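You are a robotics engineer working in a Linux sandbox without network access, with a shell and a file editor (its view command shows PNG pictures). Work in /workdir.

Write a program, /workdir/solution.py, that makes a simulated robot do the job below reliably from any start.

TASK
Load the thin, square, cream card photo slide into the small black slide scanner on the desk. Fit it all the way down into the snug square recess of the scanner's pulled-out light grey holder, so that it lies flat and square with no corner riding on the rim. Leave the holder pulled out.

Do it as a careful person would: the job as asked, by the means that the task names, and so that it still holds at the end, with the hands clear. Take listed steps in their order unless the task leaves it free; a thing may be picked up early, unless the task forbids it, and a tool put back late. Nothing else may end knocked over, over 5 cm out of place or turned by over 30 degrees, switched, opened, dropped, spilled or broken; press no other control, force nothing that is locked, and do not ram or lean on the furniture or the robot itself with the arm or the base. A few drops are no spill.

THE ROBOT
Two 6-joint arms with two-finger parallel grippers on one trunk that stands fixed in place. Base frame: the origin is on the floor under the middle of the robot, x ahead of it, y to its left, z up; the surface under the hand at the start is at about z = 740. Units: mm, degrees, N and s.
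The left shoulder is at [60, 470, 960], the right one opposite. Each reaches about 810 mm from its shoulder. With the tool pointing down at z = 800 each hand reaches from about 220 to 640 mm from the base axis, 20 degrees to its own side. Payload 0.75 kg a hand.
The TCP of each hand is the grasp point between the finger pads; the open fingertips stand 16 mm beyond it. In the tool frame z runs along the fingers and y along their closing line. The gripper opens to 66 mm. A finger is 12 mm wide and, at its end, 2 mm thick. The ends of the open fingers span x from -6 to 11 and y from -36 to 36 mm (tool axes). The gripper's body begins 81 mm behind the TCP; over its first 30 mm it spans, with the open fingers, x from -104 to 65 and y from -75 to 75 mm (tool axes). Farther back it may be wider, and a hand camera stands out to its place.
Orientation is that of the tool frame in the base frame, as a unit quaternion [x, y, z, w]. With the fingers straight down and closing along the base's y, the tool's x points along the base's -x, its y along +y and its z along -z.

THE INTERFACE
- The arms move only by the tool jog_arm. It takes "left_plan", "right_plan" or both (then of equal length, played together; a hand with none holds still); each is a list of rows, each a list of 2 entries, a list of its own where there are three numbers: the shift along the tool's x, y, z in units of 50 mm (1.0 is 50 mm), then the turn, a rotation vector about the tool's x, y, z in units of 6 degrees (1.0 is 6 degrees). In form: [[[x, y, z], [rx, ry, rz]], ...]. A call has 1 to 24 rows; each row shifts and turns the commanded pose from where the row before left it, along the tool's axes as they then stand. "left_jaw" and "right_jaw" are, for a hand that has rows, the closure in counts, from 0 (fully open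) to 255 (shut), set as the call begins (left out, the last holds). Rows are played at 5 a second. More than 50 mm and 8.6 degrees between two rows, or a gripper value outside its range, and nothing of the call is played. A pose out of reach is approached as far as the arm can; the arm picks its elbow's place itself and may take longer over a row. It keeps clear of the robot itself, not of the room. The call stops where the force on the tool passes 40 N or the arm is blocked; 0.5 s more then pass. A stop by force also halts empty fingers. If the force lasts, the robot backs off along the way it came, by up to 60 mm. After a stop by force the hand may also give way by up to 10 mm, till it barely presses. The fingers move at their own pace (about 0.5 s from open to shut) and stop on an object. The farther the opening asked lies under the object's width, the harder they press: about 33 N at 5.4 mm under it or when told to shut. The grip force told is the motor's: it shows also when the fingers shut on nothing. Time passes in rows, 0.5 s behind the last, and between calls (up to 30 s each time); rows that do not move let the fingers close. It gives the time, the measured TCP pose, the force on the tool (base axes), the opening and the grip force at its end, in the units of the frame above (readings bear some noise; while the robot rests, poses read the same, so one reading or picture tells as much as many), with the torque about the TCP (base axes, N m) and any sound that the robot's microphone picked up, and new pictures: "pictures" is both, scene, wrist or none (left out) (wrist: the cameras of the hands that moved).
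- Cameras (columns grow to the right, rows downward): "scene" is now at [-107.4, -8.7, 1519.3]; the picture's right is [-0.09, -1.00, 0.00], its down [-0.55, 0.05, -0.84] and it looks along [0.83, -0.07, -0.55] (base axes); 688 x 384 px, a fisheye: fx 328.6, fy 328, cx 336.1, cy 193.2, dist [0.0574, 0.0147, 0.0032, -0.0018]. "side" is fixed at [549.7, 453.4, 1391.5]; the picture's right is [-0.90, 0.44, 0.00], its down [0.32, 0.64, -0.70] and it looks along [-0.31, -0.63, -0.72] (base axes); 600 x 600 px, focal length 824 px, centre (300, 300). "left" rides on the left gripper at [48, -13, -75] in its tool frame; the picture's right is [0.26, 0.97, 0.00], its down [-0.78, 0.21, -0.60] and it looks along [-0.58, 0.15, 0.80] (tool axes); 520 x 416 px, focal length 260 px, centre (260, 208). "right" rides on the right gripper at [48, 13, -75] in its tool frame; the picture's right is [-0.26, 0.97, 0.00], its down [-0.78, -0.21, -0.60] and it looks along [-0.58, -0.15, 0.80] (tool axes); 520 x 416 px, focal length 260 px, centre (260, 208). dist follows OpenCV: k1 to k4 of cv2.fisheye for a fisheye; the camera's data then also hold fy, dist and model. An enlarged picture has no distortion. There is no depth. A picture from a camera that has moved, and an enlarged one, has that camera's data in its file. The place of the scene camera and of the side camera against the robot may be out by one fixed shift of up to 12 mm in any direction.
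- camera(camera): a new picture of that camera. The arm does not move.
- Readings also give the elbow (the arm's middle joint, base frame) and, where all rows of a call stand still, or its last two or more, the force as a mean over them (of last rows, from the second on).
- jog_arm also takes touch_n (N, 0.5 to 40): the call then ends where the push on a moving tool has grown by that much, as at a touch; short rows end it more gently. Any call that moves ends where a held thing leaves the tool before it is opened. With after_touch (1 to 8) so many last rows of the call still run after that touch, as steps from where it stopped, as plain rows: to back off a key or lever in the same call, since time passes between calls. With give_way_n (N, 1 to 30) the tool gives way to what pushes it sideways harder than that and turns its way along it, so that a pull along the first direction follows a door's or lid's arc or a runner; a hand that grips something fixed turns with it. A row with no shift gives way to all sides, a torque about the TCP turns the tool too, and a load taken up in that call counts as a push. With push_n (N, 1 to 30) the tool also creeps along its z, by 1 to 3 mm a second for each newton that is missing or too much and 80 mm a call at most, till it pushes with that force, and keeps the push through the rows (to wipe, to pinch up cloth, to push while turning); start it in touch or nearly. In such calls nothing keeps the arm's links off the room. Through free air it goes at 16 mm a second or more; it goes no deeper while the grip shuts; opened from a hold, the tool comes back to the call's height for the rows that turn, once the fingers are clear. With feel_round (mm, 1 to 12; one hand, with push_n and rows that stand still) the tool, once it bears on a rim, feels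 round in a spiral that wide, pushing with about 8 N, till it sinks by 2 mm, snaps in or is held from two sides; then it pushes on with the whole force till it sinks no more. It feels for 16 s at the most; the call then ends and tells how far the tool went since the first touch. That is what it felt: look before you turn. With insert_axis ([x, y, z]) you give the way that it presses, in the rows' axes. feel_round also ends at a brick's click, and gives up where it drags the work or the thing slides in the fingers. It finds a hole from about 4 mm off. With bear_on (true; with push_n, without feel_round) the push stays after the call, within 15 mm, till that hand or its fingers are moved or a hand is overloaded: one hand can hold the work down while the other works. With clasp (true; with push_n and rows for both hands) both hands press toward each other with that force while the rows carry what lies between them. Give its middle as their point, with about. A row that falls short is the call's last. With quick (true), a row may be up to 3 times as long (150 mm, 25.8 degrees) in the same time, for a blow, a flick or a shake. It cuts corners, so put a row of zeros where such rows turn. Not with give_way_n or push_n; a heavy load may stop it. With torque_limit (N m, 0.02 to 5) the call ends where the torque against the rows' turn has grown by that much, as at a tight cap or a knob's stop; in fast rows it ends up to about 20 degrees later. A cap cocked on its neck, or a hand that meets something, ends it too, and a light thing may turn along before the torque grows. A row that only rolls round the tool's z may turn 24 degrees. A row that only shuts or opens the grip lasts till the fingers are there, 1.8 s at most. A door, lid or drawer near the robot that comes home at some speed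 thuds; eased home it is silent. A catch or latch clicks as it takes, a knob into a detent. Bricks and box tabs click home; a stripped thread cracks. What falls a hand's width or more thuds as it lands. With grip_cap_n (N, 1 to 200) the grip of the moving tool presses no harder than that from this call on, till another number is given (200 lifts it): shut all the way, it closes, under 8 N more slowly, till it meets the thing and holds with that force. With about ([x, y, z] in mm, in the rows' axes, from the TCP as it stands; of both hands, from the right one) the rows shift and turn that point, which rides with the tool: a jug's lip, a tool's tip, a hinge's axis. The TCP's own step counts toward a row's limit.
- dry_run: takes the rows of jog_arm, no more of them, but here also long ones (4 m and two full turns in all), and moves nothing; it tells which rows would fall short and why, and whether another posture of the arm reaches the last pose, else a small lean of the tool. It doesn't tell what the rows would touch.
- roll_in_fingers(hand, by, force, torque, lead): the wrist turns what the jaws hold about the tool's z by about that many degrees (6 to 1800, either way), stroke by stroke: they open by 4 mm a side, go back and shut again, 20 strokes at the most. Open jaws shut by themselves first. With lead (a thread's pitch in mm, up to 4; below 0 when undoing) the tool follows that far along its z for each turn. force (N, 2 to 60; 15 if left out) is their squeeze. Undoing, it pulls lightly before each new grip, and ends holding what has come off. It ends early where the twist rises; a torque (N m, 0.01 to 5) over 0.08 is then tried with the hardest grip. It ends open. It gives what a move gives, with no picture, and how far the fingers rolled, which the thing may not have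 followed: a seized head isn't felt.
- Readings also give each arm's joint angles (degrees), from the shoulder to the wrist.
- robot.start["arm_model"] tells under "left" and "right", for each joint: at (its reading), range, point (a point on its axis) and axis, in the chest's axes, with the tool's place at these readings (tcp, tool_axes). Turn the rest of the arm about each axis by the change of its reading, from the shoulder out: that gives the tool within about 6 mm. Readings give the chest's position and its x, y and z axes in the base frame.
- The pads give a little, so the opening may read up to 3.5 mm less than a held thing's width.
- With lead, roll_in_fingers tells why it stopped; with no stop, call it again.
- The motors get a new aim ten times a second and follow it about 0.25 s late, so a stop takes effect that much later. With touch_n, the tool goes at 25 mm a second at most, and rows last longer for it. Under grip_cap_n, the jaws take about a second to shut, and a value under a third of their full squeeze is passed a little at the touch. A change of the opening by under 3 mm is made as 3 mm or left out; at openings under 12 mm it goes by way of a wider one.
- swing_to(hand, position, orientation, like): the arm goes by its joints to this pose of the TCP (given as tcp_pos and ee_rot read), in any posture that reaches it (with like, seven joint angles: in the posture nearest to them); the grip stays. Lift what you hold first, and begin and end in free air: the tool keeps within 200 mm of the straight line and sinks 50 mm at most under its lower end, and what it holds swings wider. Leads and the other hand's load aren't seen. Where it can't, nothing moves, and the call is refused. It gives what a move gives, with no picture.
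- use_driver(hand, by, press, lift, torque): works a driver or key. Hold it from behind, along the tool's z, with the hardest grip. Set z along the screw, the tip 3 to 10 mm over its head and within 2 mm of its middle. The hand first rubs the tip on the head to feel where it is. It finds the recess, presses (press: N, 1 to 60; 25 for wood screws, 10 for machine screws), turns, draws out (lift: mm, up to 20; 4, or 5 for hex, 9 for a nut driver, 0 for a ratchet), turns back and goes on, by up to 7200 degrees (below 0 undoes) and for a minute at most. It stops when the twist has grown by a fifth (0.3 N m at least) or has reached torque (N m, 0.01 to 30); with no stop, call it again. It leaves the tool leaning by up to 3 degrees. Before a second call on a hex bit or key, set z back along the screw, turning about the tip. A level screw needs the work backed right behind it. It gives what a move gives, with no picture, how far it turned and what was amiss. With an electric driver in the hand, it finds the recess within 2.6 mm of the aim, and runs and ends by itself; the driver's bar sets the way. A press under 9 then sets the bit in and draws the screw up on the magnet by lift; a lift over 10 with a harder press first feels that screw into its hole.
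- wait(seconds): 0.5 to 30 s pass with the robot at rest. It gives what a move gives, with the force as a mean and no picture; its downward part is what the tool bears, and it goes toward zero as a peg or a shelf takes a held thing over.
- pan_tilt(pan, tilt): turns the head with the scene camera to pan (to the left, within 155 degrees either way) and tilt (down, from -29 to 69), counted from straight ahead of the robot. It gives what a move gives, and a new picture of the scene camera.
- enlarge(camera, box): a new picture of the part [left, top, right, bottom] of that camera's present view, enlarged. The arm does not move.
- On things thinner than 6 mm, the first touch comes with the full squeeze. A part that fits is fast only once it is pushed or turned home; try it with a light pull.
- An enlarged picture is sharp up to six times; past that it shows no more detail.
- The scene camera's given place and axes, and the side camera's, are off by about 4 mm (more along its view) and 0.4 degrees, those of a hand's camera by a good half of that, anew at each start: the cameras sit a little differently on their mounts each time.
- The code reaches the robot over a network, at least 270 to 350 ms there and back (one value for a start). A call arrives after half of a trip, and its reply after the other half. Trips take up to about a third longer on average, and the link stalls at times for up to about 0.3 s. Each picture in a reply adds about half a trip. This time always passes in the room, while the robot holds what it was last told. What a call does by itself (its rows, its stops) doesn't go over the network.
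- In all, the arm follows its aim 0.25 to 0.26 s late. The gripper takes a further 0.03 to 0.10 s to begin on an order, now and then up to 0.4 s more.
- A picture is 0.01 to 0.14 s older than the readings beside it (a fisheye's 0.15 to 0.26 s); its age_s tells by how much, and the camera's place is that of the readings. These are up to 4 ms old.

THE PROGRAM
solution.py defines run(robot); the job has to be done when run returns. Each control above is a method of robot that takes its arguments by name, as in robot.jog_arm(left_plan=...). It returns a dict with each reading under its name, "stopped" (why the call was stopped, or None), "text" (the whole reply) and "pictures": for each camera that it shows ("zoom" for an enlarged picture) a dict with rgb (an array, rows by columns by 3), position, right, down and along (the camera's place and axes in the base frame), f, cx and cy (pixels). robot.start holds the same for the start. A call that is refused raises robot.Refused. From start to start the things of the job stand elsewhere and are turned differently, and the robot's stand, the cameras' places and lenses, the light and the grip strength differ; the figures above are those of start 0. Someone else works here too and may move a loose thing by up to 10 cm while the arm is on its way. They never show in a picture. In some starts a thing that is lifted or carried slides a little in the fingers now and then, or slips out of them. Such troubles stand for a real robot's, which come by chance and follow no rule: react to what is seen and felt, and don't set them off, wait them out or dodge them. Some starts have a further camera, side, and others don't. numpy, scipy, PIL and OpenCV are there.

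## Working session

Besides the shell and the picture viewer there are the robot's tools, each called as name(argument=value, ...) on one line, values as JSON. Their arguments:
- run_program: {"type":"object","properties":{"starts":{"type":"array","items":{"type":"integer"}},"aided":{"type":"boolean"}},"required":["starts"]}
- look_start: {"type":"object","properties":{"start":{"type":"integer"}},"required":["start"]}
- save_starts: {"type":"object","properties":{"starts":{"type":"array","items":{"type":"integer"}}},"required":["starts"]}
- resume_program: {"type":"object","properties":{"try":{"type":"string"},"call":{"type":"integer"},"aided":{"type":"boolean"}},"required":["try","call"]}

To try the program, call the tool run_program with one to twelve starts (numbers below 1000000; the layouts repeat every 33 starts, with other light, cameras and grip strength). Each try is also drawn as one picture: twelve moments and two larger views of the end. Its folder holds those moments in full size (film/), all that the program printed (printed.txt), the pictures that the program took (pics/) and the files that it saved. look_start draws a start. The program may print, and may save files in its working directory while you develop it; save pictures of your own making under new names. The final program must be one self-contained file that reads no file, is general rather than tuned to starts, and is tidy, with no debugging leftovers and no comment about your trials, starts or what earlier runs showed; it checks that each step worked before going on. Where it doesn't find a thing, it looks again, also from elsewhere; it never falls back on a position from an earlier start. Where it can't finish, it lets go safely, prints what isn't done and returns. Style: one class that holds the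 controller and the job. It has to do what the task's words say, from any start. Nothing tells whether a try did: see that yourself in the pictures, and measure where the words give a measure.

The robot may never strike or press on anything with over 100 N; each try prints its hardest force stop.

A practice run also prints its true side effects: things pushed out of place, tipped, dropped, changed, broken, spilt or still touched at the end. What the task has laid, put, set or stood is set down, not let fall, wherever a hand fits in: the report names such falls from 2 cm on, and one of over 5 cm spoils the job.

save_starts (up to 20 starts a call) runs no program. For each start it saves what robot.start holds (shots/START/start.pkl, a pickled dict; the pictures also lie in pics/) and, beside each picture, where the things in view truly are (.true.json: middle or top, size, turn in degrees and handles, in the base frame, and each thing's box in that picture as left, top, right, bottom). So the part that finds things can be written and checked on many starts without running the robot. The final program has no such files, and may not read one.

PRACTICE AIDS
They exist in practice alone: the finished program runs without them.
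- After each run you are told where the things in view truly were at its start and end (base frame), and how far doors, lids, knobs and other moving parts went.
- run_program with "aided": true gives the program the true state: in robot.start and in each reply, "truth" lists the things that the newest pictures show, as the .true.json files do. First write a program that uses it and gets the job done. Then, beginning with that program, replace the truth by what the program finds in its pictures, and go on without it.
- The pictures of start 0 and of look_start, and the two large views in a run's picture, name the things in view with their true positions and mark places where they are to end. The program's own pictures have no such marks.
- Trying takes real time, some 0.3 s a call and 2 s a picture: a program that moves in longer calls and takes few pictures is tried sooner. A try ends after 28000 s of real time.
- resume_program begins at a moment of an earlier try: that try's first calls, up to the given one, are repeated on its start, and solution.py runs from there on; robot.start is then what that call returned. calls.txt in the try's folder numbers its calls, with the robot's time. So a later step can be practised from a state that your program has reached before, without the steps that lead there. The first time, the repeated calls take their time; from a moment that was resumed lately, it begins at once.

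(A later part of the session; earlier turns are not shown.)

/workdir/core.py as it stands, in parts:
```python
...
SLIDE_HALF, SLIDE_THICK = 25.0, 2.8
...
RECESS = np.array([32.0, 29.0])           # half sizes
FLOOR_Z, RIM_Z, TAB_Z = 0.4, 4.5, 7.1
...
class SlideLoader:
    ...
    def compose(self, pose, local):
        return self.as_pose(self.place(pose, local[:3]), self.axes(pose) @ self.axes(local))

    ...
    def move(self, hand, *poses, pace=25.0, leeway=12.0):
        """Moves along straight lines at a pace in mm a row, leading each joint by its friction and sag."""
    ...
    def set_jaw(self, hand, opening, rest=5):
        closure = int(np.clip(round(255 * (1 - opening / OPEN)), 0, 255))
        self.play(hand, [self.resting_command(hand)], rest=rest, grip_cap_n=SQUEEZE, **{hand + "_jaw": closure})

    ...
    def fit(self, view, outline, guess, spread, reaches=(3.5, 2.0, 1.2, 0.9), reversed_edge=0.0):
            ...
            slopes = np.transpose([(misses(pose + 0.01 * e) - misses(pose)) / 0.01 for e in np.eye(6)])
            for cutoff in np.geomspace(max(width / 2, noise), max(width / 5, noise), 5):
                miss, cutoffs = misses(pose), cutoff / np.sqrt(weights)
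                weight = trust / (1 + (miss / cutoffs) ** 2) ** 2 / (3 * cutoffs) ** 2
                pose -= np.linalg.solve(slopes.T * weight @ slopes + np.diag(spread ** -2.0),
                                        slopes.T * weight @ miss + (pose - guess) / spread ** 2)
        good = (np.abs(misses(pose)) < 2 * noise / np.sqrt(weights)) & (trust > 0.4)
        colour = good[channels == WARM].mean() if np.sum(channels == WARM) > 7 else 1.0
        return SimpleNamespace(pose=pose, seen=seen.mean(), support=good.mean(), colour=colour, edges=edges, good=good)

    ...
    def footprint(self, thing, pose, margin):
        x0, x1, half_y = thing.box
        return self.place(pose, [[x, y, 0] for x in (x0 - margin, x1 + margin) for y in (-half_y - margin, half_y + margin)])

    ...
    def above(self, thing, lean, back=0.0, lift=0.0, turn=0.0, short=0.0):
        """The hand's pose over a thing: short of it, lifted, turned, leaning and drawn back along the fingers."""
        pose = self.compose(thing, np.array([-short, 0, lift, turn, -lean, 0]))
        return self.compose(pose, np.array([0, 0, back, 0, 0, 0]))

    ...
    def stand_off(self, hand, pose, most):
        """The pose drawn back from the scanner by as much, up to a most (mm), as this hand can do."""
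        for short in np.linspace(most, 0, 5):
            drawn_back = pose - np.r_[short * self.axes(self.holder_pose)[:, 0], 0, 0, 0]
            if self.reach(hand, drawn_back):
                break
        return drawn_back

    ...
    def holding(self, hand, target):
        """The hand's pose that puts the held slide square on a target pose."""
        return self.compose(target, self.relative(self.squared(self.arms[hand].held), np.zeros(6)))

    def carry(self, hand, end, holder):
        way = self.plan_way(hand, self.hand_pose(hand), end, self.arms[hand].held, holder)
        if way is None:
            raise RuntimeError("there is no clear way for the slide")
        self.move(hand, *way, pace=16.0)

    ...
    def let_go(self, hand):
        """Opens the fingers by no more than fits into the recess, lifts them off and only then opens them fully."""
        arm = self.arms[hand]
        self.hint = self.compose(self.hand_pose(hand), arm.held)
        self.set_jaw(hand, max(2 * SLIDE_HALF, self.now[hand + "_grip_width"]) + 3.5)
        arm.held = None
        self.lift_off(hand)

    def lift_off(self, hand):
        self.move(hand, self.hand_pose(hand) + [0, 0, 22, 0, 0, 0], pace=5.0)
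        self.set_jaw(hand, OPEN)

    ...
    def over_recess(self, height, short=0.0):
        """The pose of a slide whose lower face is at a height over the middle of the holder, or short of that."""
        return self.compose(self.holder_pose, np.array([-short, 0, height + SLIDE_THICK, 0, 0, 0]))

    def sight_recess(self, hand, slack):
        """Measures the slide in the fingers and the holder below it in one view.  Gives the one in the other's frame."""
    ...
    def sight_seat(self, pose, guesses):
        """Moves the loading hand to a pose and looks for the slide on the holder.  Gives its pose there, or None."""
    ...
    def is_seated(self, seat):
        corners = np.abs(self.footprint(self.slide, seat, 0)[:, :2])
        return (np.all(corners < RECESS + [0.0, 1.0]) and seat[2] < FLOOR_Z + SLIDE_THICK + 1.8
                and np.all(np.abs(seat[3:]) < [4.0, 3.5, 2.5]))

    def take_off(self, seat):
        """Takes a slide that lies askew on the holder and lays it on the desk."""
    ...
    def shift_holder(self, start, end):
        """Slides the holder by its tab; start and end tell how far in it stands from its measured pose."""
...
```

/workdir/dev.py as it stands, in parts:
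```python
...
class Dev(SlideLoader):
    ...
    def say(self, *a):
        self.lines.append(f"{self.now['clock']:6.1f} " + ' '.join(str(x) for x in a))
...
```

```bash
cd /workdir && sed -n 800,1190p core.py
```

```text
            tried = []
            for _, pose in sorted(found, key=lambda entry: -entry[0]):
                if len(tried) < 3 and all(np.linalg.norm((pose - other)[:2]) > 70 for other in tried):
                    tried.append(pose)
                    yield pose

    def find_holder(self):
        """Finds the holder, chooses the hand that is to load it and measures it with that hand."""
        known = [] if self.holder_pose is None else [self.holder_pose]
        for guess in chain(known, self.candidates(self.holder, with_start=not known)):
            guess = guess * [1, 1, 0, 1, 0, 0] + [0, 0, DESK_Z + TRAY_HEIGHT, 0, 0, 0]
            hand = min(HANDS, key=lambda hand: self.stretch(hand, guess))
            lean = self.plan_loading(hand, guess, 30)
            if lean and self.visit_holder(hand, guess, lean):
                return
        raise RuntimeError("the scanner's holder was not found")

    def visit_holder(self, hand, guess, lean):
        pose = self.above(guess, lean + 3, back=150, short=25)
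        if not self.reach(hand, pose):
            return False
        self.travel(hand, pose)
        self.calibrate(hand)
        sightings = self.spot(self.wide_view(hand), self.holder, guess, 130)
        holder = self.measure(hand, self.holder, sightings[0][1], 15, 5.0) if sightings else None
        for back in (80, 35):
            lean = None if holder is None else self.plan_loading(hand, holder, 38)
            if lean is None:
                return False
            self.holder_pose = holder
            self.move(hand, self.stand_off(hand, self.above(holder, lean, back), 35), pace=15.0)
            self.calibrate(hand)
            holder = self.measure(hand, self.holder, holder, 15, 3.0)
        if holder is None:
            return False
        self.loader, self.lean = hand, self.plan_loading(hand, holder, 38) or lean
        self.holder_pose, self.holder_skew, self.holder_in_doubt = holder, self.arms[hand].skew, False
        if self.holder_out is None or np.abs(self.relative(self.holder_out, holder)[[1, 3]]).max() > 10:
            self.holder_out = holder
        return True

    def choose_hand(self, slide):
        """The hand that is to deal with the slide, and its yaw and lean for that as far as they can be planned yet."""
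        hands = [self.loader] if self.stowed else sorted(HANDS, key=lambda hand: self.stretch(hand, slide))
        ways = [(self.loader, [self.lean], 46)] + [(hand, LEANS, 33) for hand in hands]
        for hand, plan in chain(((hand, self.plan_grasp(hand, slide, self.holder_pose, *way)) for hand, *way in ways),
                                ((hand, self.plan_drag(hand, slide, self.holder_pose)) for hand in hands)):
            if plan:
                return hand, self.compose(slide, plan[0])[3], plan[1]
        return hands[0], 0.0, 8.0

    def visit_slide(self, guess):
        """Looks at a place from above.  Gives the hand, and the slide and the holder as it sees them, or None."""
        guess = guess * [1, 1, 0, 1, 0, 0] + [0, 0, DESK_Z + SLIDE_THICK, 0, 0, 0]
        hand, yaw, lean = self.choose_hand(guess)
        pose = self.vantage(hand, guess, yaw, lean)
        if pose is None:
            return None
        self.travel(hand, pose)
        self.calibrate(hand)
        view = self.wide_view(hand)
        sightings = [(1.0, self.holder_pose)] if self.stowed else self.spot(view, self.holder, self.holder_pose, 60)
        holder = next((pose for _, pose in sightings if abs(self.wrap(pose[3] - self.holder_pose[3])) < 15), None)
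        searches = []
        if holder is not None:
            self.hide_holder(view, holder)
            below = self.compose(holder * [1, 1, 1, 1, 0, 0], np.array([-25, 0, SLIDE_THICK - TRAY_HEIGHT, 0, 0, 0]))
            searches.append((below, 60, 5.0, 45))
        for search in [(pose, 15, 5.0) for _, pose in self.spot(view, self.slide, guess, 150)[:2]] + searches:
            self.note_clutter(view, search[0])
            slide = self.measure(hand, self.slide, *search, below=holder)
            if slide is not None:
                return hand, slide, self.holder_pose if holder is None else self.beside(view, holder, slide)
        return None

    def beside(self, view, holder, slide):
        """The holder's pose from a view, put right for the hand's skew as now known and for the slide's height."""
        in_hand = (np.array([view.position, holder[:3]]) - view.pose[:3]) @ self.axes(view.pose)
        camera, middle = self.place(self.hand_pose(view.hand), in_hand)
        drop = slide[2] - SLIDE_THICK + TRAY_HEIGHT - camera[2]
        return np.r_[camera + (middle - camera) * drop / (middle[2] - camera[2]), holder[3], 0, 0]

    def find_slide(self):
        """Looks for the slide where it was last known to be, then all over the desk, then close by the holder."""
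        known = [] if self.hint is None else [self.hint]
        guesses = chain(known, self.candidates(self.slide, with_start=not known), [self.over_recess(0, 60)])
        return next(filter(None, map(self.visit_slide, guesses)), None)

    # ------------------------------------------------------------------ handling

    def close_in(self, hand, slide, holder, aim, lean, backs=(95, 45, 16)):
        """Nears an aim on the slide in stages, measuring the slide at each.  Gives the aim in the base frame."""
        beside = self.relative(slide, holder)
        high = self.above(self.compose(slide, aim), lean, 100)
        high[2] = self.hand_pose(hand)[2]
        way = [high] if self.reach(hand, high) > 25 else []
        for back in backs:
            self.move(hand, *way, self.above(self.compose(slide, aim), lean, back, -SLIDE_THICK), pace=min(25.0, back / 2))
            self.calibrate(hand)
            doubts = (20, 3.0) if back == backs[0] else (12, 1.5)
            way, seen = [], self.measure(hand, self.slide, slide, *doubts, below=self.compose(slide, beside))
            if seen is None:
                raise RuntimeError("the slide is no longer where it was")
            self.hint = slide = self.squared(seen, slide[3])
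        return self.compose(slide, aim)

    def pick(self, hand, slide, lean):
        """Sets the fingertips down on the desk beside the slide, pinches its edges and lifts it."""
        if not self.arms[hand].calibrated:
            raise RuntimeError(f"the {hand} fingertips could not be made out")
        self.touch_down(hand, self.above(slide, lean, lift=-1.0), 6.0)
        self.arms[hand].bare_spot = slide
        self.pinch(hand, slide)

    def pinch(self, hand, slide):
        self.arms[hand].held = self.relative(self.hand_pose(hand), slide) * [1, 0, 1, 1, 1, 1]
        self.set_jaw(hand, 0, rest=7)
        if not self.grips_slide(hand):
            raise RuntimeError("the fingers did not close on the slide's edges")
        self.move(hand, self.hand_pose(hand) + [0, 0, 8, 0, 0, 0], pace=5.0)
        self.check_grip(hand)

    def check_grip(self, hand, view=None):
        """Makes sure that the slide is in the fingers and measures how it sits there."""
        arm = self.arms[hand]
        if not self.grips_slide(hand):
            raise RuntimeError("the slide has slipped out of the fingers")
        view = view or self.close_up(hand, self.footprint(self.slide, self.compose(self.hand_pose(hand), arm.held), 10))
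        result = self.locate(view, self.slide, self.compose(view.pose, arm.held), 12, 6.0)
        if result is None:
            raise RuntimeError("the slide cannot be made out in the fingers")
        arm.held = self.relative(view.pose, result.pose)
        self.hide(view, self.footprint(self.slide, result.pose, 2.5))

    def holding(self, hand, target):
        """The hand's pose that puts the held slide square on a target pose."""
        return self.compose(target, self.relative(self.squared(self.arms[hand].held), np.zeros(6)))

    def carry(self, hand, end, holder):
        way = self.plan_way(hand, self.hand_pose(hand), end, self.arms[hand].held, holder)
        if way is None:
            raise RuntimeError("there is no clear way for the slide")
        self.move(hand, *way, pace=16.0)

    def set_down(self, hand, spot, holder):
        """Lays the held slide on a spot of the desk."""
        self.carry(hand, self.holding(hand, spot + [0, 0, 20, 0, 0, 0]), holder)
        self.check_grip(hand)
        self.touch_down(hand, self.holding(hand, spot + [0, 0, 2, 0, 0, 0]), 20.0)
        self.let_go(hand)

    def let_go(self, hand):
        """Opens the fingers by no more than fits into the recess, lifts them off and only then opens them fully."""
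        arm = self.arms[hand]
        self.hint = self.compose(self.hand_pose(hand), arm.held)
        self.set_jaw(hand, max(2 * SLIDE_HALF, self.now[hand + "_grip_width"]) + 3.5)
        arm.held = None
        self.lift_off(hand)

    def lift_off(self, hand):
        self.move(hand, self.hand_pose(hand) + [0, 0, 22, 0, 0, 0], pace=5.0)
        self.set_jaw(hand, OPEN)

    def drag(self, hand, slide, holder, aim, lean, shift):
        """Rests the shut fingertips on the slide's mount and draws it over the desk by a shift."""
        spot = self.close_in(hand, slide, holder, aim, lean, backs=(95, 45))
        self.set_jaw(hand, 0, rest=12)
        self.move(hand, self.above(spot, lean, back=10), pace=10.0)
        self.touch_down(hand, self.above(spot, lean, lift=1.5), 6.0)
        pressed = self.hand_pose(hand) - [0, 0, 7, 0, 0, 0]
        self.hint = self.hint + shift
        self.move(hand, pressed, pressed + shift, pace=4.0, leeway=25.0)
        self.lift_off(hand)

    def over_recess(self, height, short=0.0):
        """The pose of a slide whose lower face is at a height over the middle of the holder, or short of that."""
        return self.compose(self.holder_pose, np.array([-short, 0, height + SLIDE_THICK, 0, 0, 0]))

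    def sight_recess(self, hand, slack):
        """Measures the slide in the fingers and the holder below it in one view.  Gives the one in the other's frame."""
        slide = self.compose(self.hand_pose(hand), self.arms[hand].held)
        view = self.close_up(hand, np.vstack([self.footprint(self.slide, slide, 6),
                                              self.footprint(self.holder, self.holder_pose, 6)]))
        self.check_grip(hand, view)
        result = self.locate(view, self.holder, self.holder_pose, slack, 0.7, least_seen=0.12)
        if result is None:
            self.holder_in_doubt = True
            raise RuntimeError("the holder is not where it was")
        self.holder_pose = self.level(view, result.pose)
        return self.relative(self.holder_pose, self.compose(view.pose, self.arms[hand].held))

    def load(self, holder):
        """Lines the held slide up over the recess by sight, lowers it in and lets go."""
        hand = self.loader
        self.arms[hand].skew = self.holder_skew
        self.carry(hand, self.stand_off(hand, self.holding(hand, self.over_recess(TAB_Z + 7)), 45), holder)
        self.sight_recess(hand, 20)
        self.move(hand, self.holding(hand, self.over_recess(TAB_Z + 4)), pace=8.0)
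        self.sight_recess(hand, 6)
        for attempt in range(8):
            self.move(hand, self.holding(hand, self.over_recess(FLOOR_Z + 1.0)), pace=3.0)
            off = self.sight_recess(hand, 4)
            limit = np.array([2.2, 2.0, RIM_Z + SLIDE_THICK - 1.2, 2.0]) + 0.15 * attempt
            if np.all(np.abs([*off[:3], self.wrap(off[3], 90)]) < limit):
                return self.let_go(hand)
            self.move(hand, self.holding(hand, self.over_recess(RIM_Z + 3)), pace=4.0)
        raise RuntimeError("the slide could not be lined up with the recess")

    def approach_holder(self, pose):
        """Takes the empty loading hand to a pose over the holder."""
        hand = self.loader
        if np.linalg.norm(self.hand_pose(hand)[:3] - pose[:3]) > 60:
            self.arms[hand].skew = self.holder_skew
            self.travel(hand, self.above(self.holder_pose, self.lean + 3, back=150, short=25))
        self.move(hand, pose, pace=15.0)

    def sight_seat(self, pose, guesses):
        """Moves the loading hand to a pose and looks for the slide on the holder.  Gives its pose there, or None."""
        self.approach_holder(pose)
        view = self.close_up(self.loader, self.footprint(self.holder, self.holder_pose, 25))
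        slide = next(filter(None, (self.locate(view, self.slide, *guess) for guess in guesses)), None)
        if slide is None or self.relative(self.holder_pose, slide.pose)[2] < -6:
            return None
        self.hide(view, self.footprint(self.slide, slide.pose, 1.5))
        holder = self.locate(view, self.holder, self.holder_pose, 15, 0.7, least_seen=0.15)
        if holder is None:
            self.holder_in_doubt = True
            raise RuntimeError("the holder is not where it was")
        self.holder_pose = self.level(view, holder.pose)
        seat = self.relative(holder.pose, slide.pose)
        self.hint = self.compose(self.holder_pose, seat)
        return self.squared(seat)

    def inspect(self):
        """The slide's pose in the holder's frame if it lies on the holder, else None."""
        self.arms[self.loader].skew = self.holder_skew
        pose = self.stand_off(self.loader, self.above(self.holder_pose, self.lean, 40), 30)
        return self.sight_seat(pose, [(self.over_recess(FLOOR_Z), 12, 3.0), (self.over_recess(RIM_Z, 10), 35, 8.0, 45),
                                      (self.over_recess(TAB_Z, 50), 35, 8.0, 45)])

    def is_seated(self, seat):
        corners = np.abs(self.footprint(self.slide, seat, 0)[:, :2])
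        return (np.all(corners < RECESS + [0.0, 1.0]) and seat[2] < FLOOR_Z + SLIDE_THICK + 1.8
                and np.all(np.abs(seat[3:]) < [4.0, 3.5, 2.5]))

    def take_off(self, seat):
        """Takes a slide that lies askew on the holder and lays it on the desk."""
        hand = self.loader
        opening = np.interp(np.abs(seat[:2]).max(), [3.0, 10.0], [2 * SLIDE_HALF + 3.5, 2 * SLIDE_HALF + 9])
        plan = self.plan_grasp(hand, self.compose(self.holder_pose, seat), self.holder_pose,
                               self.lean + np.arange(0, 25, 6), 26, opening)
        if plan is None:
            raise RuntimeError("the slide cannot be pinched where it lies on the holder")
        aim, lean = plan
        spot = self.plan_staging(hand, self.holder_pose, self.holder_pose, lean)
        self.set_jaw(hand, opening)
        slide = self.compose(self.compose(self.holder_pose, seat), aim)
        for back in (25, 10):
            seat = self.sight_seat(self.above(slide, lean, back), [(slide, 8, 3.0)])
            if seat is None:
                raise RuntimeError("the slide is no longer where it was")
            slide = self.squared(self.compose(self.holder_pose, seat), slide[3])
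        short = np.clip(-150 * self.axes(slide)[2, 0], -10, 10)      # a tilted slide is pinched nearer its high end
        self.move(hand, self.above(slide, lean, lift=-SLIDE_THICK - 0.5, short=short), pace=3.0)
        self.arms[hand].bare_spot = spot
        self.pinch(hand, slide)
        self.move(hand, self.hand_pose(hand) + [0, 0, 6, 0, 0, 0], pace=5.0)
        self.set_down(hand, spot, self.holder_pose)

    def shift_holder(self, start, end):
        """Slides the holder by its tab; start and end tell how far in it stands from its measured pose."""
        hand = self.loader
        ways = ([self.above(self.holder_pose, self.lean, short=short - depth) for depth in (start, end)]
                for short in (62, 54, 46))
        grip, last = next((way for way in ways if self.reach(hand, *way)), (None, None))
        if grip is None:
            raise RuntimeError("the holder's tab is out of reach")
        self.approach_holder(grip + [0, 0, 30, 0, 0, 0])
        self.move(hand, grip, pace=8.0)
        self.set_jaw(hand, 0, rest=7)
        if abs(self.now[hand + "_grip_width"] - TAB_WIDTH) > 4:
            raise RuntimeError("the fingers did not close on the holder's tab")
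        self.stowed = max(end, 0.0)
        self.move(hand, self.hand_pose(hand) + last - grip, pace=3.0)
        self.set_jaw(hand, OPEN)
        self.lift_off(hand)

    def uncover(self):
        """Pushes the holder in for a moment and draws the slide out into the open, if it lay below."""
        self.shift_holder(0.0, STOW)
        self.holder_in_doubt = True
        seen = self.visit_slide(self.over_recess(0, 10))
        plan = seen and self.plan_drag(*seen)
        if not plan:
            raise RuntimeError("the slide cannot be got at" if seen else "the slide was not found")
        self.hint = seen[1]
        self.drag(*seen, *plan)

    # ------------------------------------------------------------------ the job

    def fetch(self):
        """Finds the slide and loads it or, where that cannot be done in one go, brings it to a better place."""
        seen = self.find_slide()
        if seen is None:
            return self.uncover()
        hand, slide, holder = seen
        self.hint = self.compose(self.holder_pose, self.relative(holder, slide))
        if self.at_holder(self.hint):
            return None
        if self.clearance(np.r_[slide[:2], holder[2]], holder, HOLDER_BOXES) < 1:
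            return self.uncover()
        plan = self.plan_grasp(hand, slide, holder, [self.lean], 38) if hand == self.loader else None
        if plan:
            self.pick(hand, self.close_in(hand, slide, holder, *plan), self.lean)
            return self.load(holder)
        plan = self.plan_grasp(hand, slide, holder, LEANS, 28)
        if plan:
            spot = self.plan_staging(hand, slide, holder, plan[1])
            slide = self.close_in(hand, slide, holder, *plan)
            self.pick(hand, slide, plan[1])
            return self.set_down(hand, np.r_[spot[:2], slide[2], spot[3:]], holder)
        plan = self.plan_drag(hand, slide, holder)
        if plan is None:
            raise RuntimeError("the fingers cannot get at the slide")
        return self.drag(hand, slide, holder, *plan)

    def step(self):
        """Takes the job one step on from what is seen now; tells whether it is done."""
        if self.stowed:
            self.shift_holder(self.stowed, 0.0)
        if self.holder_in_doubt:
            self.find_holder()
        seat = self.inspect() if self.hint is not None and self.at_holder(self.hint) else None
        pushed_in = self.relative(self.holder_out, self.holder_pose)[0]
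        if pushed_in > 6:
            self.shift_holder(0.0, -pushed_in)
            self.holder_in_doubt = True
        elif seat is None:
            self.fetch()
        elif not self.is_seated(seat):
            self.take_off(seat)
        else:
            return True
        return False

    def free_hand(self, hand):
        """Gets a hand empty, open and out of the way.  A slide that it still holds is laid down."""
        arm = self.arms[hand]
        if arm.held is not None and self.grips_slide(hand):
            spot, arm.bare_spot = arm.bare_spot, None
            if spot is None:
                self.touch_down(hand, self.hand_pose(hand), 60.0)
            else:
                self.set_down(hand, spot, self.holder_pose)
        if arm.held is not None:
            self.let_go(hand)
        self.park(hand)
        if self.now[hand + "_grip_width"] < OPEN - 2:
            self.set_jaw(hand, OPEN)

    def withdraw(self):
        for hand in sorted(HANDS, key=lambda hand: self.arms[hand].parked):
            self.free_hand(hand)
        return True

    def attempt(self, action):
        """Runs an action and tells whether it came to a good end.  After trouble the hands are first withdrawn."""
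        try:
            self.troubled = self.troubled and not self.withdraw()
            return action()
        except (RuntimeError, ValueError, cv2.error, self.robot.Refused) as trouble:
            print("Trouble:", trouble)
            self.troubled = True
            return False

    def work(self):
        done = any(self.attempt(self.step) for _ in range(MOST_STEPS))
        clear = any(self.attempt(self.withdraw) for _ in range(4))
        print("The slide lies in the recess." if done else "Not done: the slide is not seated in the pulled-out holder.")
        if not clear:
            print("Not done: the hands could not be withdrawn.")


def run(robot):
    SlideLoader(robot).work()
```

```bash
cd /workdir && cat dev.py build.sh sumr.sh tr.sh exp_askew.py; cat exp_resume.py | head -50; ls
```

```text
import pickle, traceback
np.set_printoptions(precision=1, suppress=True, linewidth=200)
class Dev(SlideLoader):
    log = []; lines = []
    def say(self, *a):
        self.lines.append(f"{self.now['clock']:6.1f} " + ' '.join(str(x) for x in a))
    def truth(self):
        for t in self.now.get('truth', []):
            if t['name'] == 'beach slide': return (t['centre'], t['yaw'], t['tilt'], t['foot_top_z'])
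    def keep(self, v, tag):
        import inspect
        v.entry = dict(kind='view', tag=tag + ' ' + '<'.join(f.function for f in inspect.stack()[2:5] if f.function not in ('measure',)), fits=[], calls=[],
                       view=SimpleNamespace(**{k: (x.copy() if hasattr(x, 'copy') else x) for k, x in vars(v).items() if k != 'channels'}), truth=self.now.get('truth'))
        v.entry['view'].hidden = v.hidden; v.index = len(self.log)
        self.log.append(v.entry); return v
    def close_up(self, hand, points): return self.keep(super().close_up(hand, points), hand[0])
    def wide_view(self, hand): return self.keep(super().wide_view(hand), hand[0] + ' wide')
    def locate(self, view, thing, guess, slack, tilt, twist=15, **k):
        hidden = view.hidden.copy(); cam = (view.position.copy(), view.axes.copy()); k['twist'] = twist
        r = super().locate(view, thing, guess, slack, tilt, **k)
        if hasattr(view, 'entry'):
            view.entry['calls'].append(dict(name=thing.name, guess=guess.copy(), slack=slack, tilt=tilt, k=k, hidden=np.packbits(hidden), cam=cam, pose=None if r is None else r.pose.copy()))
            if r: view.entry['fits'].append((r.edges, r.good))
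        self.say(f" [{getattr(view,'index','')}] locate", thing.name, None if r is None else f"{r.pose} d{r.pose-guess} seen {r.seen:.2f} sup {r.support:.2f} {r.colour:.2f} hand {self.relative(r.pose, view.pose)}")
        return r
    def spot(self, view, thing, middle, radius):
        r = super().spot(view, thing, middle, radius)
        self.say(f" [{getattr(view,'index','')}] spot", thing.name, view.hand, [f"{s:.2f} {p[:4]}" for s, p in r]); return r
    def level(self, view, pose):
        r = super().level(view, pose); self.lines[-1] += f' skew {np.degrees(self.rotvec(self.arms[view.hand].skew))[:2]}'; return r
    def calibrate(self, hand):
        was = self.arms[hand].calibrated; super().calibrate(hand)
        if not was: self.say('calibrate', hand, self.arms[hand].calibrated, self.arms[hand].mount)
    def move(self, hand, *poses, **k):
        super().move(hand, *poses, **k)
        self.say('move', hand[0], poses[-1], 'err', self.hand_pose(hand) - poses[-1], 'elbow %.0f' % self.now[hand + '_joint angles'][3])
    def play(self, hand, targets, rest=2, **o):
        try: super().play(hand, targets, rest, **o)
        finally:
            extra = [l for l in self.now['text'].split('\n') if not l.startswith(('left_', 'right_', 'chest', 'head', 'clock')) and 'allow a turn' not in l]
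            if extra: self.say('TEXT', len(targets), extra, [k for k in self.now if not k.startswith(('left_', 'right_', 'chest', 'head', 'clock'))])
    def swing(self, hand, pose):
        super().swing(hand, pose); self.say('swing', hand[0], pose, self.now['stopped'] or '')
    def touch_down(self, hand, pose, deepest):
        super().touch_down(hand, pose, deepest); self.say('touch', self.hand_pose(hand) - pose, self.now.get(hand + '_mean force'))
    def set_jaw(self, hand, opening, **k):
        super().set_jaw(hand, opening, **k); self.say('jaw', opening, self.now[hand + '_grip_width'], self.now[hand + '_gripper_force'], self.truth())
    def plan_grasp(self, hand, *a):
        r = super().plan_grasp(hand, *a); self.say('plan_grasp', hand, len(a[2]), a[3:], r); return r
    def sight_recess(self, hand, slack):
        r = super().sight_recess(hand, slack); self.say('OFF', r, 'F', self.now.get(hand + '_mean force'), self.truth()); return r
    def sight_seat(self, *a):
        r = super().sight_seat(*a); self.say('SEAT', r, 'pushed %.1f' % self.relative(self.holder_out, self.holder_pose)[0], self.truth()); return r
    def plan_drag(self, hand, *a):
        r = super().plan_drag(hand, *a); self.say('plan_drag', hand, r); return r
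    def check_grip(self, hand, *a):
        super().check_grip(hand, *a); self.say('HELD', self.arms[hand].held)
    def attempt(self, action):
        def logged():
            try: return action()
            except Exception as e:
                self.say('TROUBLE', repr(e)[:150], [f.name for f in traceback.extract_tb(e.__traceback__)][1:], self.truth()); raise
        return super().attempt(logged)
    def free_hand(self, hand):
        try: super().free_hand(hand)
        except Exception as e:
            self.say('TROUBLE in free_hand', repr(e)[:150], [f.name for f in traceback.extract_tb(e.__traceback__)][1:], self.truth()); raise
    def drag(self, *a): self.say('DRAG', a[0], *a[3:]); super().drag(*a)
    def take_off(self, *a): self.say('TAKEOFF', *a); super().take_off(*a)
    def shift_holder(self, *a): self.say('PULL', *a); super().shift_holder(*a)
    def set_down(self, hand, spot, holder): self.say('SETDOWN', hand, spot); super().set_down(hand, spot, holder)
EXPERIMENT

def run(robot):
    d = Dev(robot)
    try: d.work()
    except Exception: d.say(traceback.format_exc()); print(traceback.format_exc()[-300:])
    pickle.dump(d.log, open('log.pkl', 'wb')); open('trace.txt', 'w').write('\n'.join(d.lines) + '\n')
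#!/bin/bash
cd /workdir
python3 - "$1" <<'P'
import sys
e=open(sys.argv[1]).read() if sys.argv[1] else ''
open('solution.py','w').write(open('core.py').read()+open('dev.py').read().replace('EXPERIMENT\n',e))
P
#!/bin/bash
# sumr.sh NNN : events of each run of a batch
for d in runs/$1_start*; do echo "== $d"; grep -E 'TROUBLE|DRAG|TAKEOFF|PULL|SEAT|SETDOWN|Traceback' $d/trace.txt | sed -E "s/ +/ /g; s/\[ /[/g; s/\.0([],)])/\1/g; s/RuntimeError//; s/'//g; s/the commanded pose is now the measured one//" | cut -c1-${2:-200} | head -${3:-14}; done
#!/bin/bash
# tr.sh run pattern
grep -E "$2" runs/$1/trace.txt | sed -E 's/ +/ /g; s/\[ /[/g; s/\.0([],)])/\1/g; s/ d\[[^]]*\]//' | cut -c1-${3:-170}
    spoiled = False
    def load(self, holder):
        if self.spoiled: return super().load(holder)
        hand = self.loader
        rng = np.random.default_rng(int(abs(sum(self.robot.start['left_tcp_pos'])) * 100 + self.robot.start['pictures']['left']['rgb'].sum()))
        self.arms[hand].skew = self.holder_skew
        self.carry(hand, self.stand_off(hand, self.holding(hand, self.over_recess(TAB_Z + 7)), 45), holder)
        self.sight_recess(hand, 20)
        off = np.array([rng.uniform(-22, 10), rng.uniform(-9, 9), 0, rng.uniform(-15, 15), 0, 0])
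        self.move(hand, self.holding(hand, self.compose(self.over_recess(TAB_Z + 4), off)), pace=8.0)
        self.spoiled = True
        self.set_jaw(hand, OPEN)
        self.say('PULL off', off)
        raise RuntimeError('dropped on purpose')
    def __init__(self, robot):
        if 'arm_model' not in robot.start: robot.start['arm_model'] = {'left': {'at': [50.49, 9.17, 0.0, 82.27, -0.03, 89.24, 50.33], 'range': [[-175.0, 175.0], [-104.0, 70.0], [0.0, 0.0], [2.0, 178.0], [-175.0, 175.0], [-105.0, 126.0], [-175.0, 175.0]], 'point': [[60.0, 470.0, -48.0], [60.0, 470.0, 0.0], [60.0, 470.0, 0.0], [127.8, 387.8, 286.7], [255.0, 233.5, 281.6], [318.6, 156.4, 279.1], [317.9, 157.4, 174.4]], 'axis': [[0.0, 0.0, -1.0], [0.7715, 0.6362, 0.0], [0.0, 0.0, 0.0], [0.7715, 0.6362, 0.0], [-0.636, 0.7713, 0.0251], [0.7715, 0.6362, 0.0006], [0.0071, -0.0095, 0.9999]], 'slides': [False, False, False, False, False, False, False], 'tcp': [317.3, 158.3, 79.4], 'tool_axes': [[-1.0, 0.002, 0.0064], [0.0021, 1.0, 0.0095], [-0.0063, 0.0095, -0.9999]]}, 'right': {'at': [42.94, 16.75, 0.0, 80.07, 0.07, 83.82, 42.79], 'range': [[-175.0, 175.0], [-104.0, 70.0], [0.0, 0.0], [2.0, 178.0], [-175.0, 175.0], [-105.0, 126.0], [-175.0, 175.0]], 'point': [[60.0, -470.0, -48.1], [60.0, -470.0, 0.0], [60.0, -470.0, 0.0], [165.0, -372.3, 270.1], [310.4, -237.0, 246.4], [383.1, -169.3, 234.5], [382.2, -170.0, 129.8]], 'axis': [[0.0, 0.0, 1.0], [-0.6812, 0.7321, 0.0], [0.0, 0.0, 0.0], [-0.6812, 0.7321, 0.0], [0.7269, 0.6764, -0.1186], [-0.6811, 0.7322, 0.0013], [-0.0089, -0.0066, -0.9999]], 'slides': [False, False, False, False, False, False, False], 'tcp': [381.4, -170.7, 34.8], 'tool_axes': [[-1.0, -0.0016, 0.0081], [-0.0017, 1.0, -0.0065], [-0.0081, -0.0066, -0.9999]]}}
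        super().__init__(robot)
an1.py
an2.py
an3.py
an_dry.py
an_dry2.py
an_dry3.py
an_dry4.py
an_id.py
an_id2.py
build.sh
core.py
core_v1.py
core_v2.py
dev.py
exp.py
exp_askew.py
exp_dry.py
exp_id.py
exp_resume.py
exp_tab.py
fitfinger.py
fitshape.py
kin.py
mont.py
o1.txt
o2.txt
pics
rect.py
runs
shots
showlog.py
solution.py
start0
sumr.sh
t_chain.py
t_kin.py
t_plan.py
t_spot.py
tab.py
tr.sh
vis.py
```

```bash
cd /workdir && cp core.py core_v3.py && python3 - <<'P'
s=open('core.py').read()
s=s.replace("colour=colour, edges=edges, good=good)","colour=colour)")
old=s[s.index("    def is_seated(self, seat):"):s.index("    def take_off(self, seat):")]
new='''    def lies_in_recess(self, seat):
        """Whether a slide with this pose in the holder's frame lies flat on the floor of the recess."""
        corners = np.abs(self.footprint(self.slide, seat, 0)[:, :2])
        return (np.all(corners < RECESS + [0.0, 1.0]) and seat[2] < FLOOR_Z + SLIDE_THICK + 1.8
                and np.all(np.abs(seat[4:]) < [3.5, 2.5]))

    def straighten(self, seat):
        """Rests both fingertips on the mount of a slide that lies turned in the recess, and turns it square."""
        hand = self.loader
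        self.set_jaw(hand, 34.0)
        seat = self.sight_seat(self.above(self.compose(self.holder_pose, seat), self.lean, 10),
                               [(self.compose(self.holder_pose, seat), 8, 3.0)])
        if seat is None:
            raise RuntimeError("the slide is no longer where it was")
        start, end = (self.above(self.compose(self.holder_pose, pose), self.lean, lift=-1.5, short=-3.0)
                      for pose in (seat, seat * [0, 0, 1, 0, 0, 0]))
        self.move(hand, start, end, pace=2.0)
        self.lift_off(hand)

'''
s=s.replace(old,new)
s=s.replace('''        elif not self.is_seated(seat):
            self.take_off(seat)
''','''        elif not self.lies_in_recess(seat):
            self.take_off(seat)
        elif abs(seat[3]) > 3.5:
            self.straighten(seat)
''')
open('core.py','w').write(s)
b=open('build.sh').read()
b=b.replace("open('core.py').read()+","open('core.py').read().replace('colour=colour)','colour=colour, edges=edges, good=good)')+")
open('build.sh','w').write(b)
d=open('dev.py').read()
d=d.replace("    def shift_holder(self, *a)","    def straighten(self, *a): self.say('TAKEOFF straighten', *a); super().straighten(*a)\n    def shift_holder(self, *a)")
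open('dev.py','w').write(d)
P
cat > exp_turn.py <<'E'
    spoiled = False
    def load(self, holder):
        if self.spoiled: return super().load(holder)
        hand = self.loader
        rng = np.random.default_rng(int(abs(sum(self.robot.start['left_tcp_pos'])) * 100 + self.robot.start['pictures']['left']['rgb'].sum()))
        self.arms[hand].skew = self.holder_skew
        self.carry(hand, self.stand_off(hand, self.holding(hand, self.over_recess(TAB_Z + 7)), 45), holder)
        self.sight_recess(hand, 20)
        off = np.array([rng.uniform(-2, 2), 0, 0, rng.uniform(5, 7) * rng.choice([-1, 1]), 0, 0])
        self.move(hand, self.holding(hand, self.compose(self.over_recess(TAB_Z + 4), off)), pace=8.0)
        self.sight_recess(hand, 6)
        self.move(hand, self.holding(hand, self.compose(self.over_recess(FLOOR_Z + 2), off)), pace=3.0)
        self.sight_recess(hand, 4)
        self.spoiled = True
        self.say('PULL off', off)
        self.let_go(hand)
E
./build.sh exp_turn.py; python3 -c "import solution"
```

```text
(no output)
```

run_program(starts=[132,133,134,135,149], aided=true)

```text
start 132: the program ran to its end; ended at 328 s after 170 calls; force stops 0; side effects: none; picture: runs/034_start132/film.png
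truly, at the start (base frame, mm): beach slide middle [343.0, -118.0, 741.0], turned 150.0 degrees; slide scanner holder well top [480.0, 100.0, 762.0], turned -90.0 degrees; slide scanner holder middle [462.0, 100.0, 764.0], slid to 85.0 (shut 0.0, open 85.0); wireless memory key middle [430.0, 218.0, 747.0], turned -90.0 degrees; slide scanner power button middle [570.0, 130.0, 851.0], slid to -0.0 (shut 0.0, open 3.0); slide scanner scan button middle [570.0, 70.0, 851.0], slid to -0.0 (shut 0.0, open 3.0); slide scanner middle [575.0, 100.0, 795.0], turned -90.0 degrees; slide scanner cord middle [711.0, 191.0, 784.0]
truly, at the end (base frame, mm): beach slide middle [487.0, 100.0, 765.0], turned -175.0 degrees; slide scanner holder well top [486.0, 99.0, 762.0], turned -90.0 degrees; wireless memory key middle [430.0, 218.0, 747.0], turned -90.0 degrees; slide scanner power button middle [570.0, 130.0, 851.0], slid to -0.0 (shut 0.0, open 3.0); slide scanner holder middle [468.0, 99.0, 764.0], slid to 78.9 (shut 0.0, open 85.0); slide scanner scan button middle [570.0, 70.0, 851.0], slid to -0.0 (shut 0.0, open 3.0); slide scanner middle [575.0, 100.0, 795.0], turned -90.0 degrees
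truly, parts that move: slide scanner holder slides from 0 (shut) to 85 (open) mm: 85 at the start, 78.6 to 85 on the way, 78.9 at the end; slide scanner power button slides from 0 (shut) to 3 (open) mm: -0 at the start, -0 to -0 on the way, -0 at the end; slide scanner scan button slides from 0 (shut) to 3 (open) mm: -0 at the start, -0 to -0 on the way, -0 at the end
Trouble: the slide is no longer where it was
Not done: the slide is not seated in the pulled-out holder.

start 133: the program ran to its end; ended at 375 s after 200 calls; force stops 0; side effects: none; picture: runs/034_start133/film.png
truly, at the start (base frame, mm): beach slide middle [461.0, -54.0, 741.0], turned 169.0 degrees; slide scanner holder well top [480.0, 100.0, 762.0], turned -90.0 degrees; slide scanner scan button middle [570.0, 70.0, 851.0], slid to -0.0 (shut 0.0, open 3.0); slide scanner power button middle [570.0, 130.0, 851.0], slid to -0.0 (shut 0.0, open 3.0); slide scanner holder middle [462.0, 100.0, 764.0], slid to 85.0 (shut 0.0, open 85.0); wireless memory key middle [354.0, 300.0, 747.0], turned -90.0 degrees; slide scanner middle [575.0, 100.0, 795.0], turned -90.0 degrees
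truly, at the end (base frame, mm): beach slide middle [491.0, 106.0, 765.0], turned -177.0 degrees; slide scanner holder well top [490.0, 105.0, 762.0], turned -93.0 degrees; wireless memory key middle [354.0, 300.0, 747.0], turned -90.0 degrees; slide scanner power button middle [571.0, 131.0, 851.0], slid to -0.0 (shut 0.0, open 3.0); slide scanner holder middle [472.0, 106.0, 764.0], slid to 74.3 (shut 0.0, open 85.0); slide scanner scan button middle [568.0, 71.0, 851.0], slid to -0.0 (shut 0.0, open 3.0); slide scanner middle [575.0, 101.0, 795.0], turned -93.0 degrees
truly, parts that move: slide scanner scan button slides from 0 (shut) to 3 (open) mm: -0 at the start, -0 to -0 on the way, -0 at the end; slide scanner power button slides from 0 (shut) to 3 (open) mm: -0 at the start, -0 to -0 on the way, -0 at the end; slide scanner holder slides from 0 (shut) to 85 (open) mm: 85 at the start, 74.3 to 85 on the way, 74.3 at the end
Trouble: the slide is no longer where it was
Not done: the slide is not seated in the pulled-out holder.

start 134: the program ran to its end; ended at 346 s after 197 calls; force stops 0; side effects: none; picture: runs/034_start134/film.png
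truly, at the start (base frame, mm): beach slide middle [233.0, -129.0, 741.0], turned -126.0 degrees; slide scanner holder well top [380.0, 100.0, 762.0], turned -90.0 degrees; slide scanner power button middle [470.0, 130.0, 851.0], slid to -0.0 (shut 0.0, open 3.0); slide scanner scan button middle [470.0, 70.0, 851.0], slid to -0.0 (shut 0.0, open 3.0); slide scanner holder middle [362.0, 100.0, 764.0], slid to 85.0 (shut 0.0, open 85.0); slide scanner middle [475.0, 100.0, 795.0], turned -90.0 degrees; wireless memory key middle [330.0, 198.0, 747.0], turned -90.0 degrees; slide scanner cord middle [611.0, 192.0, 784.0]
truly, at the end (base frame, mm): beach slide middle [382.0, 104.0, 765.0], turned -97.0 degrees; slide scanner holder well top [384.0, 105.0, 762.0], turned -93.0 degrees; wireless memory key middle [330.0, 198.0, 747.0], turned -90.0 degrees; slide scanner power button middle [470.0, 131.0, 851.0], slid to -0.0 (shut 0.0, open 3.0); slide scanner holder middle [366.0, 106.0, 764.0], slid to 80.1 (shut 0.0, open 85.0); slide scanner scan button middle [467.0, 71.0, 851.0], slid to -0.0 (shut 0.0, open 3.0); slide scanner middle [474.0, 101.0, 795.0], turned -93.0 degrees; slide scanner cord middle [610.0, 189.0, 783.0]; slide scanner plug middle [670.0, 250.0, 753.0], turned -90.0 degrees
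truly, parts that move: slide scanner power button slides from 0 (shut) to 3 (open) mm: -0 at the start, -0 to -0 on the way, -0 at the end; slide scanner scan button slides from 0 (shut) to 3 (open) mm: -0 at the start, -0 to -0 on the way, -0 at the end; slide scanner holder slides from 0 (shut) to 85 (open) mm: 85 at the start, 73.1 to 85 on the way, 80.1 at the end
Trouble: the slide is no longer where it was
Not done: the slide is not seated in the pulled-out holder.

start 135: the program ran to its end; ended at 378 s after 204 calls; force stops 0; side effects: none; picture: runs/034_start135/film.png
truly, at the start (base frame, mm): beach slide middle [323.0, -167.0, 741.0], turned -166.0 degrees; slide scanner holder well top [480.0, 100.0, 762.0], turned -90.0 degrees; slide scanner holder middle [462.0, 100.0, 764.0], slid to 85.0 (shut 0.0, open 85.0); slide scanner scan button middle [570.0, 70.0, 851.0], slid to -0.0 (shut 0.0, open 3.0); slide scanner power button middle [570.0, 130.0, 851.0], slid to -0.0 (shut 0.0, open 3.0); slide scanner middle [575.0, 100.0, 795.0], turned -90.0 degrees; wireless memory key middle [253.0, 300.0, 747.0], turned -90.0 degrees; slide scanner cord middle [711.0, 191.0, 784.0]
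truly, at the end (base frame, mm): beach slide middle [488.0, 97.0, 765.0], turned -175.0 degrees; slide scanner holder well top [486.0, 99.0, 762.0], turned -90.0 degrees; wireless memory key middle [253.0, 300.0, 747.0], turned -90.0 degrees; slide scanner power button middle [570.0, 130.0, 851.0], slid to -0.0 (shut 0.0, open 3.0); slide scanner holder middle [468.0, 99.0, 764.0], slid to 78.5 (shut 0.0, open 85.0); slide scanner scan button middle [570.0, 70.0, 851.0], slid to -0.0 (shut 0.0, open 3.0); slide scanner middle [575.0, 100.0, 795.0], turned -90.0 degrees
truly, parts that move: slide scanner holder slides from 0 (shut) to 85 (open) mm: 85 at the start, 77.9 to 85 on the way, 78.5 at the end; slide scanner scan button slides from 0 (shut) to 3 (open) mm: -0 at the start, -0 to -0 on the way, -0 at the end; slide scanner power button slides from 0 (shut) to 3 (open) mm: -0 at the start, -0 to -0 on the way, -0 at the end
Trouble: the slide is no longer where it was
Trouble: stopped in row 6 (left hand): the held thing left the tool; the commanded pose is now the measured one
Not done: the slide is not seated in the pulled-out holder.

start 149: the program ran to its end; ended at 255 s after 135 calls; force stops 0; side effects: none; picture: runs/034_start149/film.png
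truly, at the start (base frame, mm): beach slide middle [256.0, 57.0, 741.0], turned 118.0 degrees; slide scanner holder well top [269.0, 339.0, 762.0], turned -45.0 degrees; slide scanner power button middle [311.0, 424.0, 851.0], slid to -0.0 (shut 0.0, open 3.0); slide scanner scan button middle [354.0, 382.0, 851.0], slid to -0.0 (shut 0.0, open 3.0); slide scanner middle [336.0, 407.0, 795.0], turned -45.0 degrees; slide scanner cord middle [367.0, 567.0, 784.0]; slide scanner holder middle [256.0, 327.0, 764.0], slid to 85.0 (shut 0.0, open 85.0); slide scanner plug middle [368.0, 651.0, 753.0], turned -45.0 degrees
truly, at the end (base frame, mm): beach slide middle [274.0, 341.0, 765.0], turned 131.0 degrees; slide scanner holder well top [274.0, 344.0, 762.0], turned -45.0 degrees; slide scanner scan button middle [354.0, 382.0, 851.0], slid to -0.0 (shut 0.0, open 3.0); slide scanner power button middle [311.0, 424.0, 851.0], slid to -0.0 (shut 0.0, open 3.0); slide scanner middle [336.0, 406.0, 795.0], turned -45.0 degrees; slide scanner holder middle [261.0, 331.0, 764.0], slid to 78.1 (shut 0.0, open 85.0); slide scanner cord middle [366.0, 567.0, 783.0]
truly, parts that move: slide scanner power button slides from 0 (shut) to 3 (open) mm: -0 at the start, -0 to -0 on the way, -0 at the end; slide scanner scan button slides from 0 (shut) to 3 (open) mm: -0 at the start, -0 to -0 on the way, -0 at the end; slide scanner holder slides from 0 (shut) to 85 (open) mm: 85 at the start, 77 to 85 on the way, 78.1 at the end
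Trouble: the slide is no longer where it was
Trouble: the holder's tab is out of reach
Trouble: the holder's tab is out of reach
Trouble: the holder's tab is out of reach
Trouble: the holder's tab is out of reach
Trouble: the holder's tab is out of reach
Trouble: the holder's tab is out of reach
Trouble: the holder's tab is out of reach
Trouble: the holder's tab is out of reach
Trouble: the holder's tab is out of reach
Trouble: the holder's tab is out of reach
Trouble: the holder's tab is out of reach
Not done: the slide is not seated in the pulled-out holder.
```

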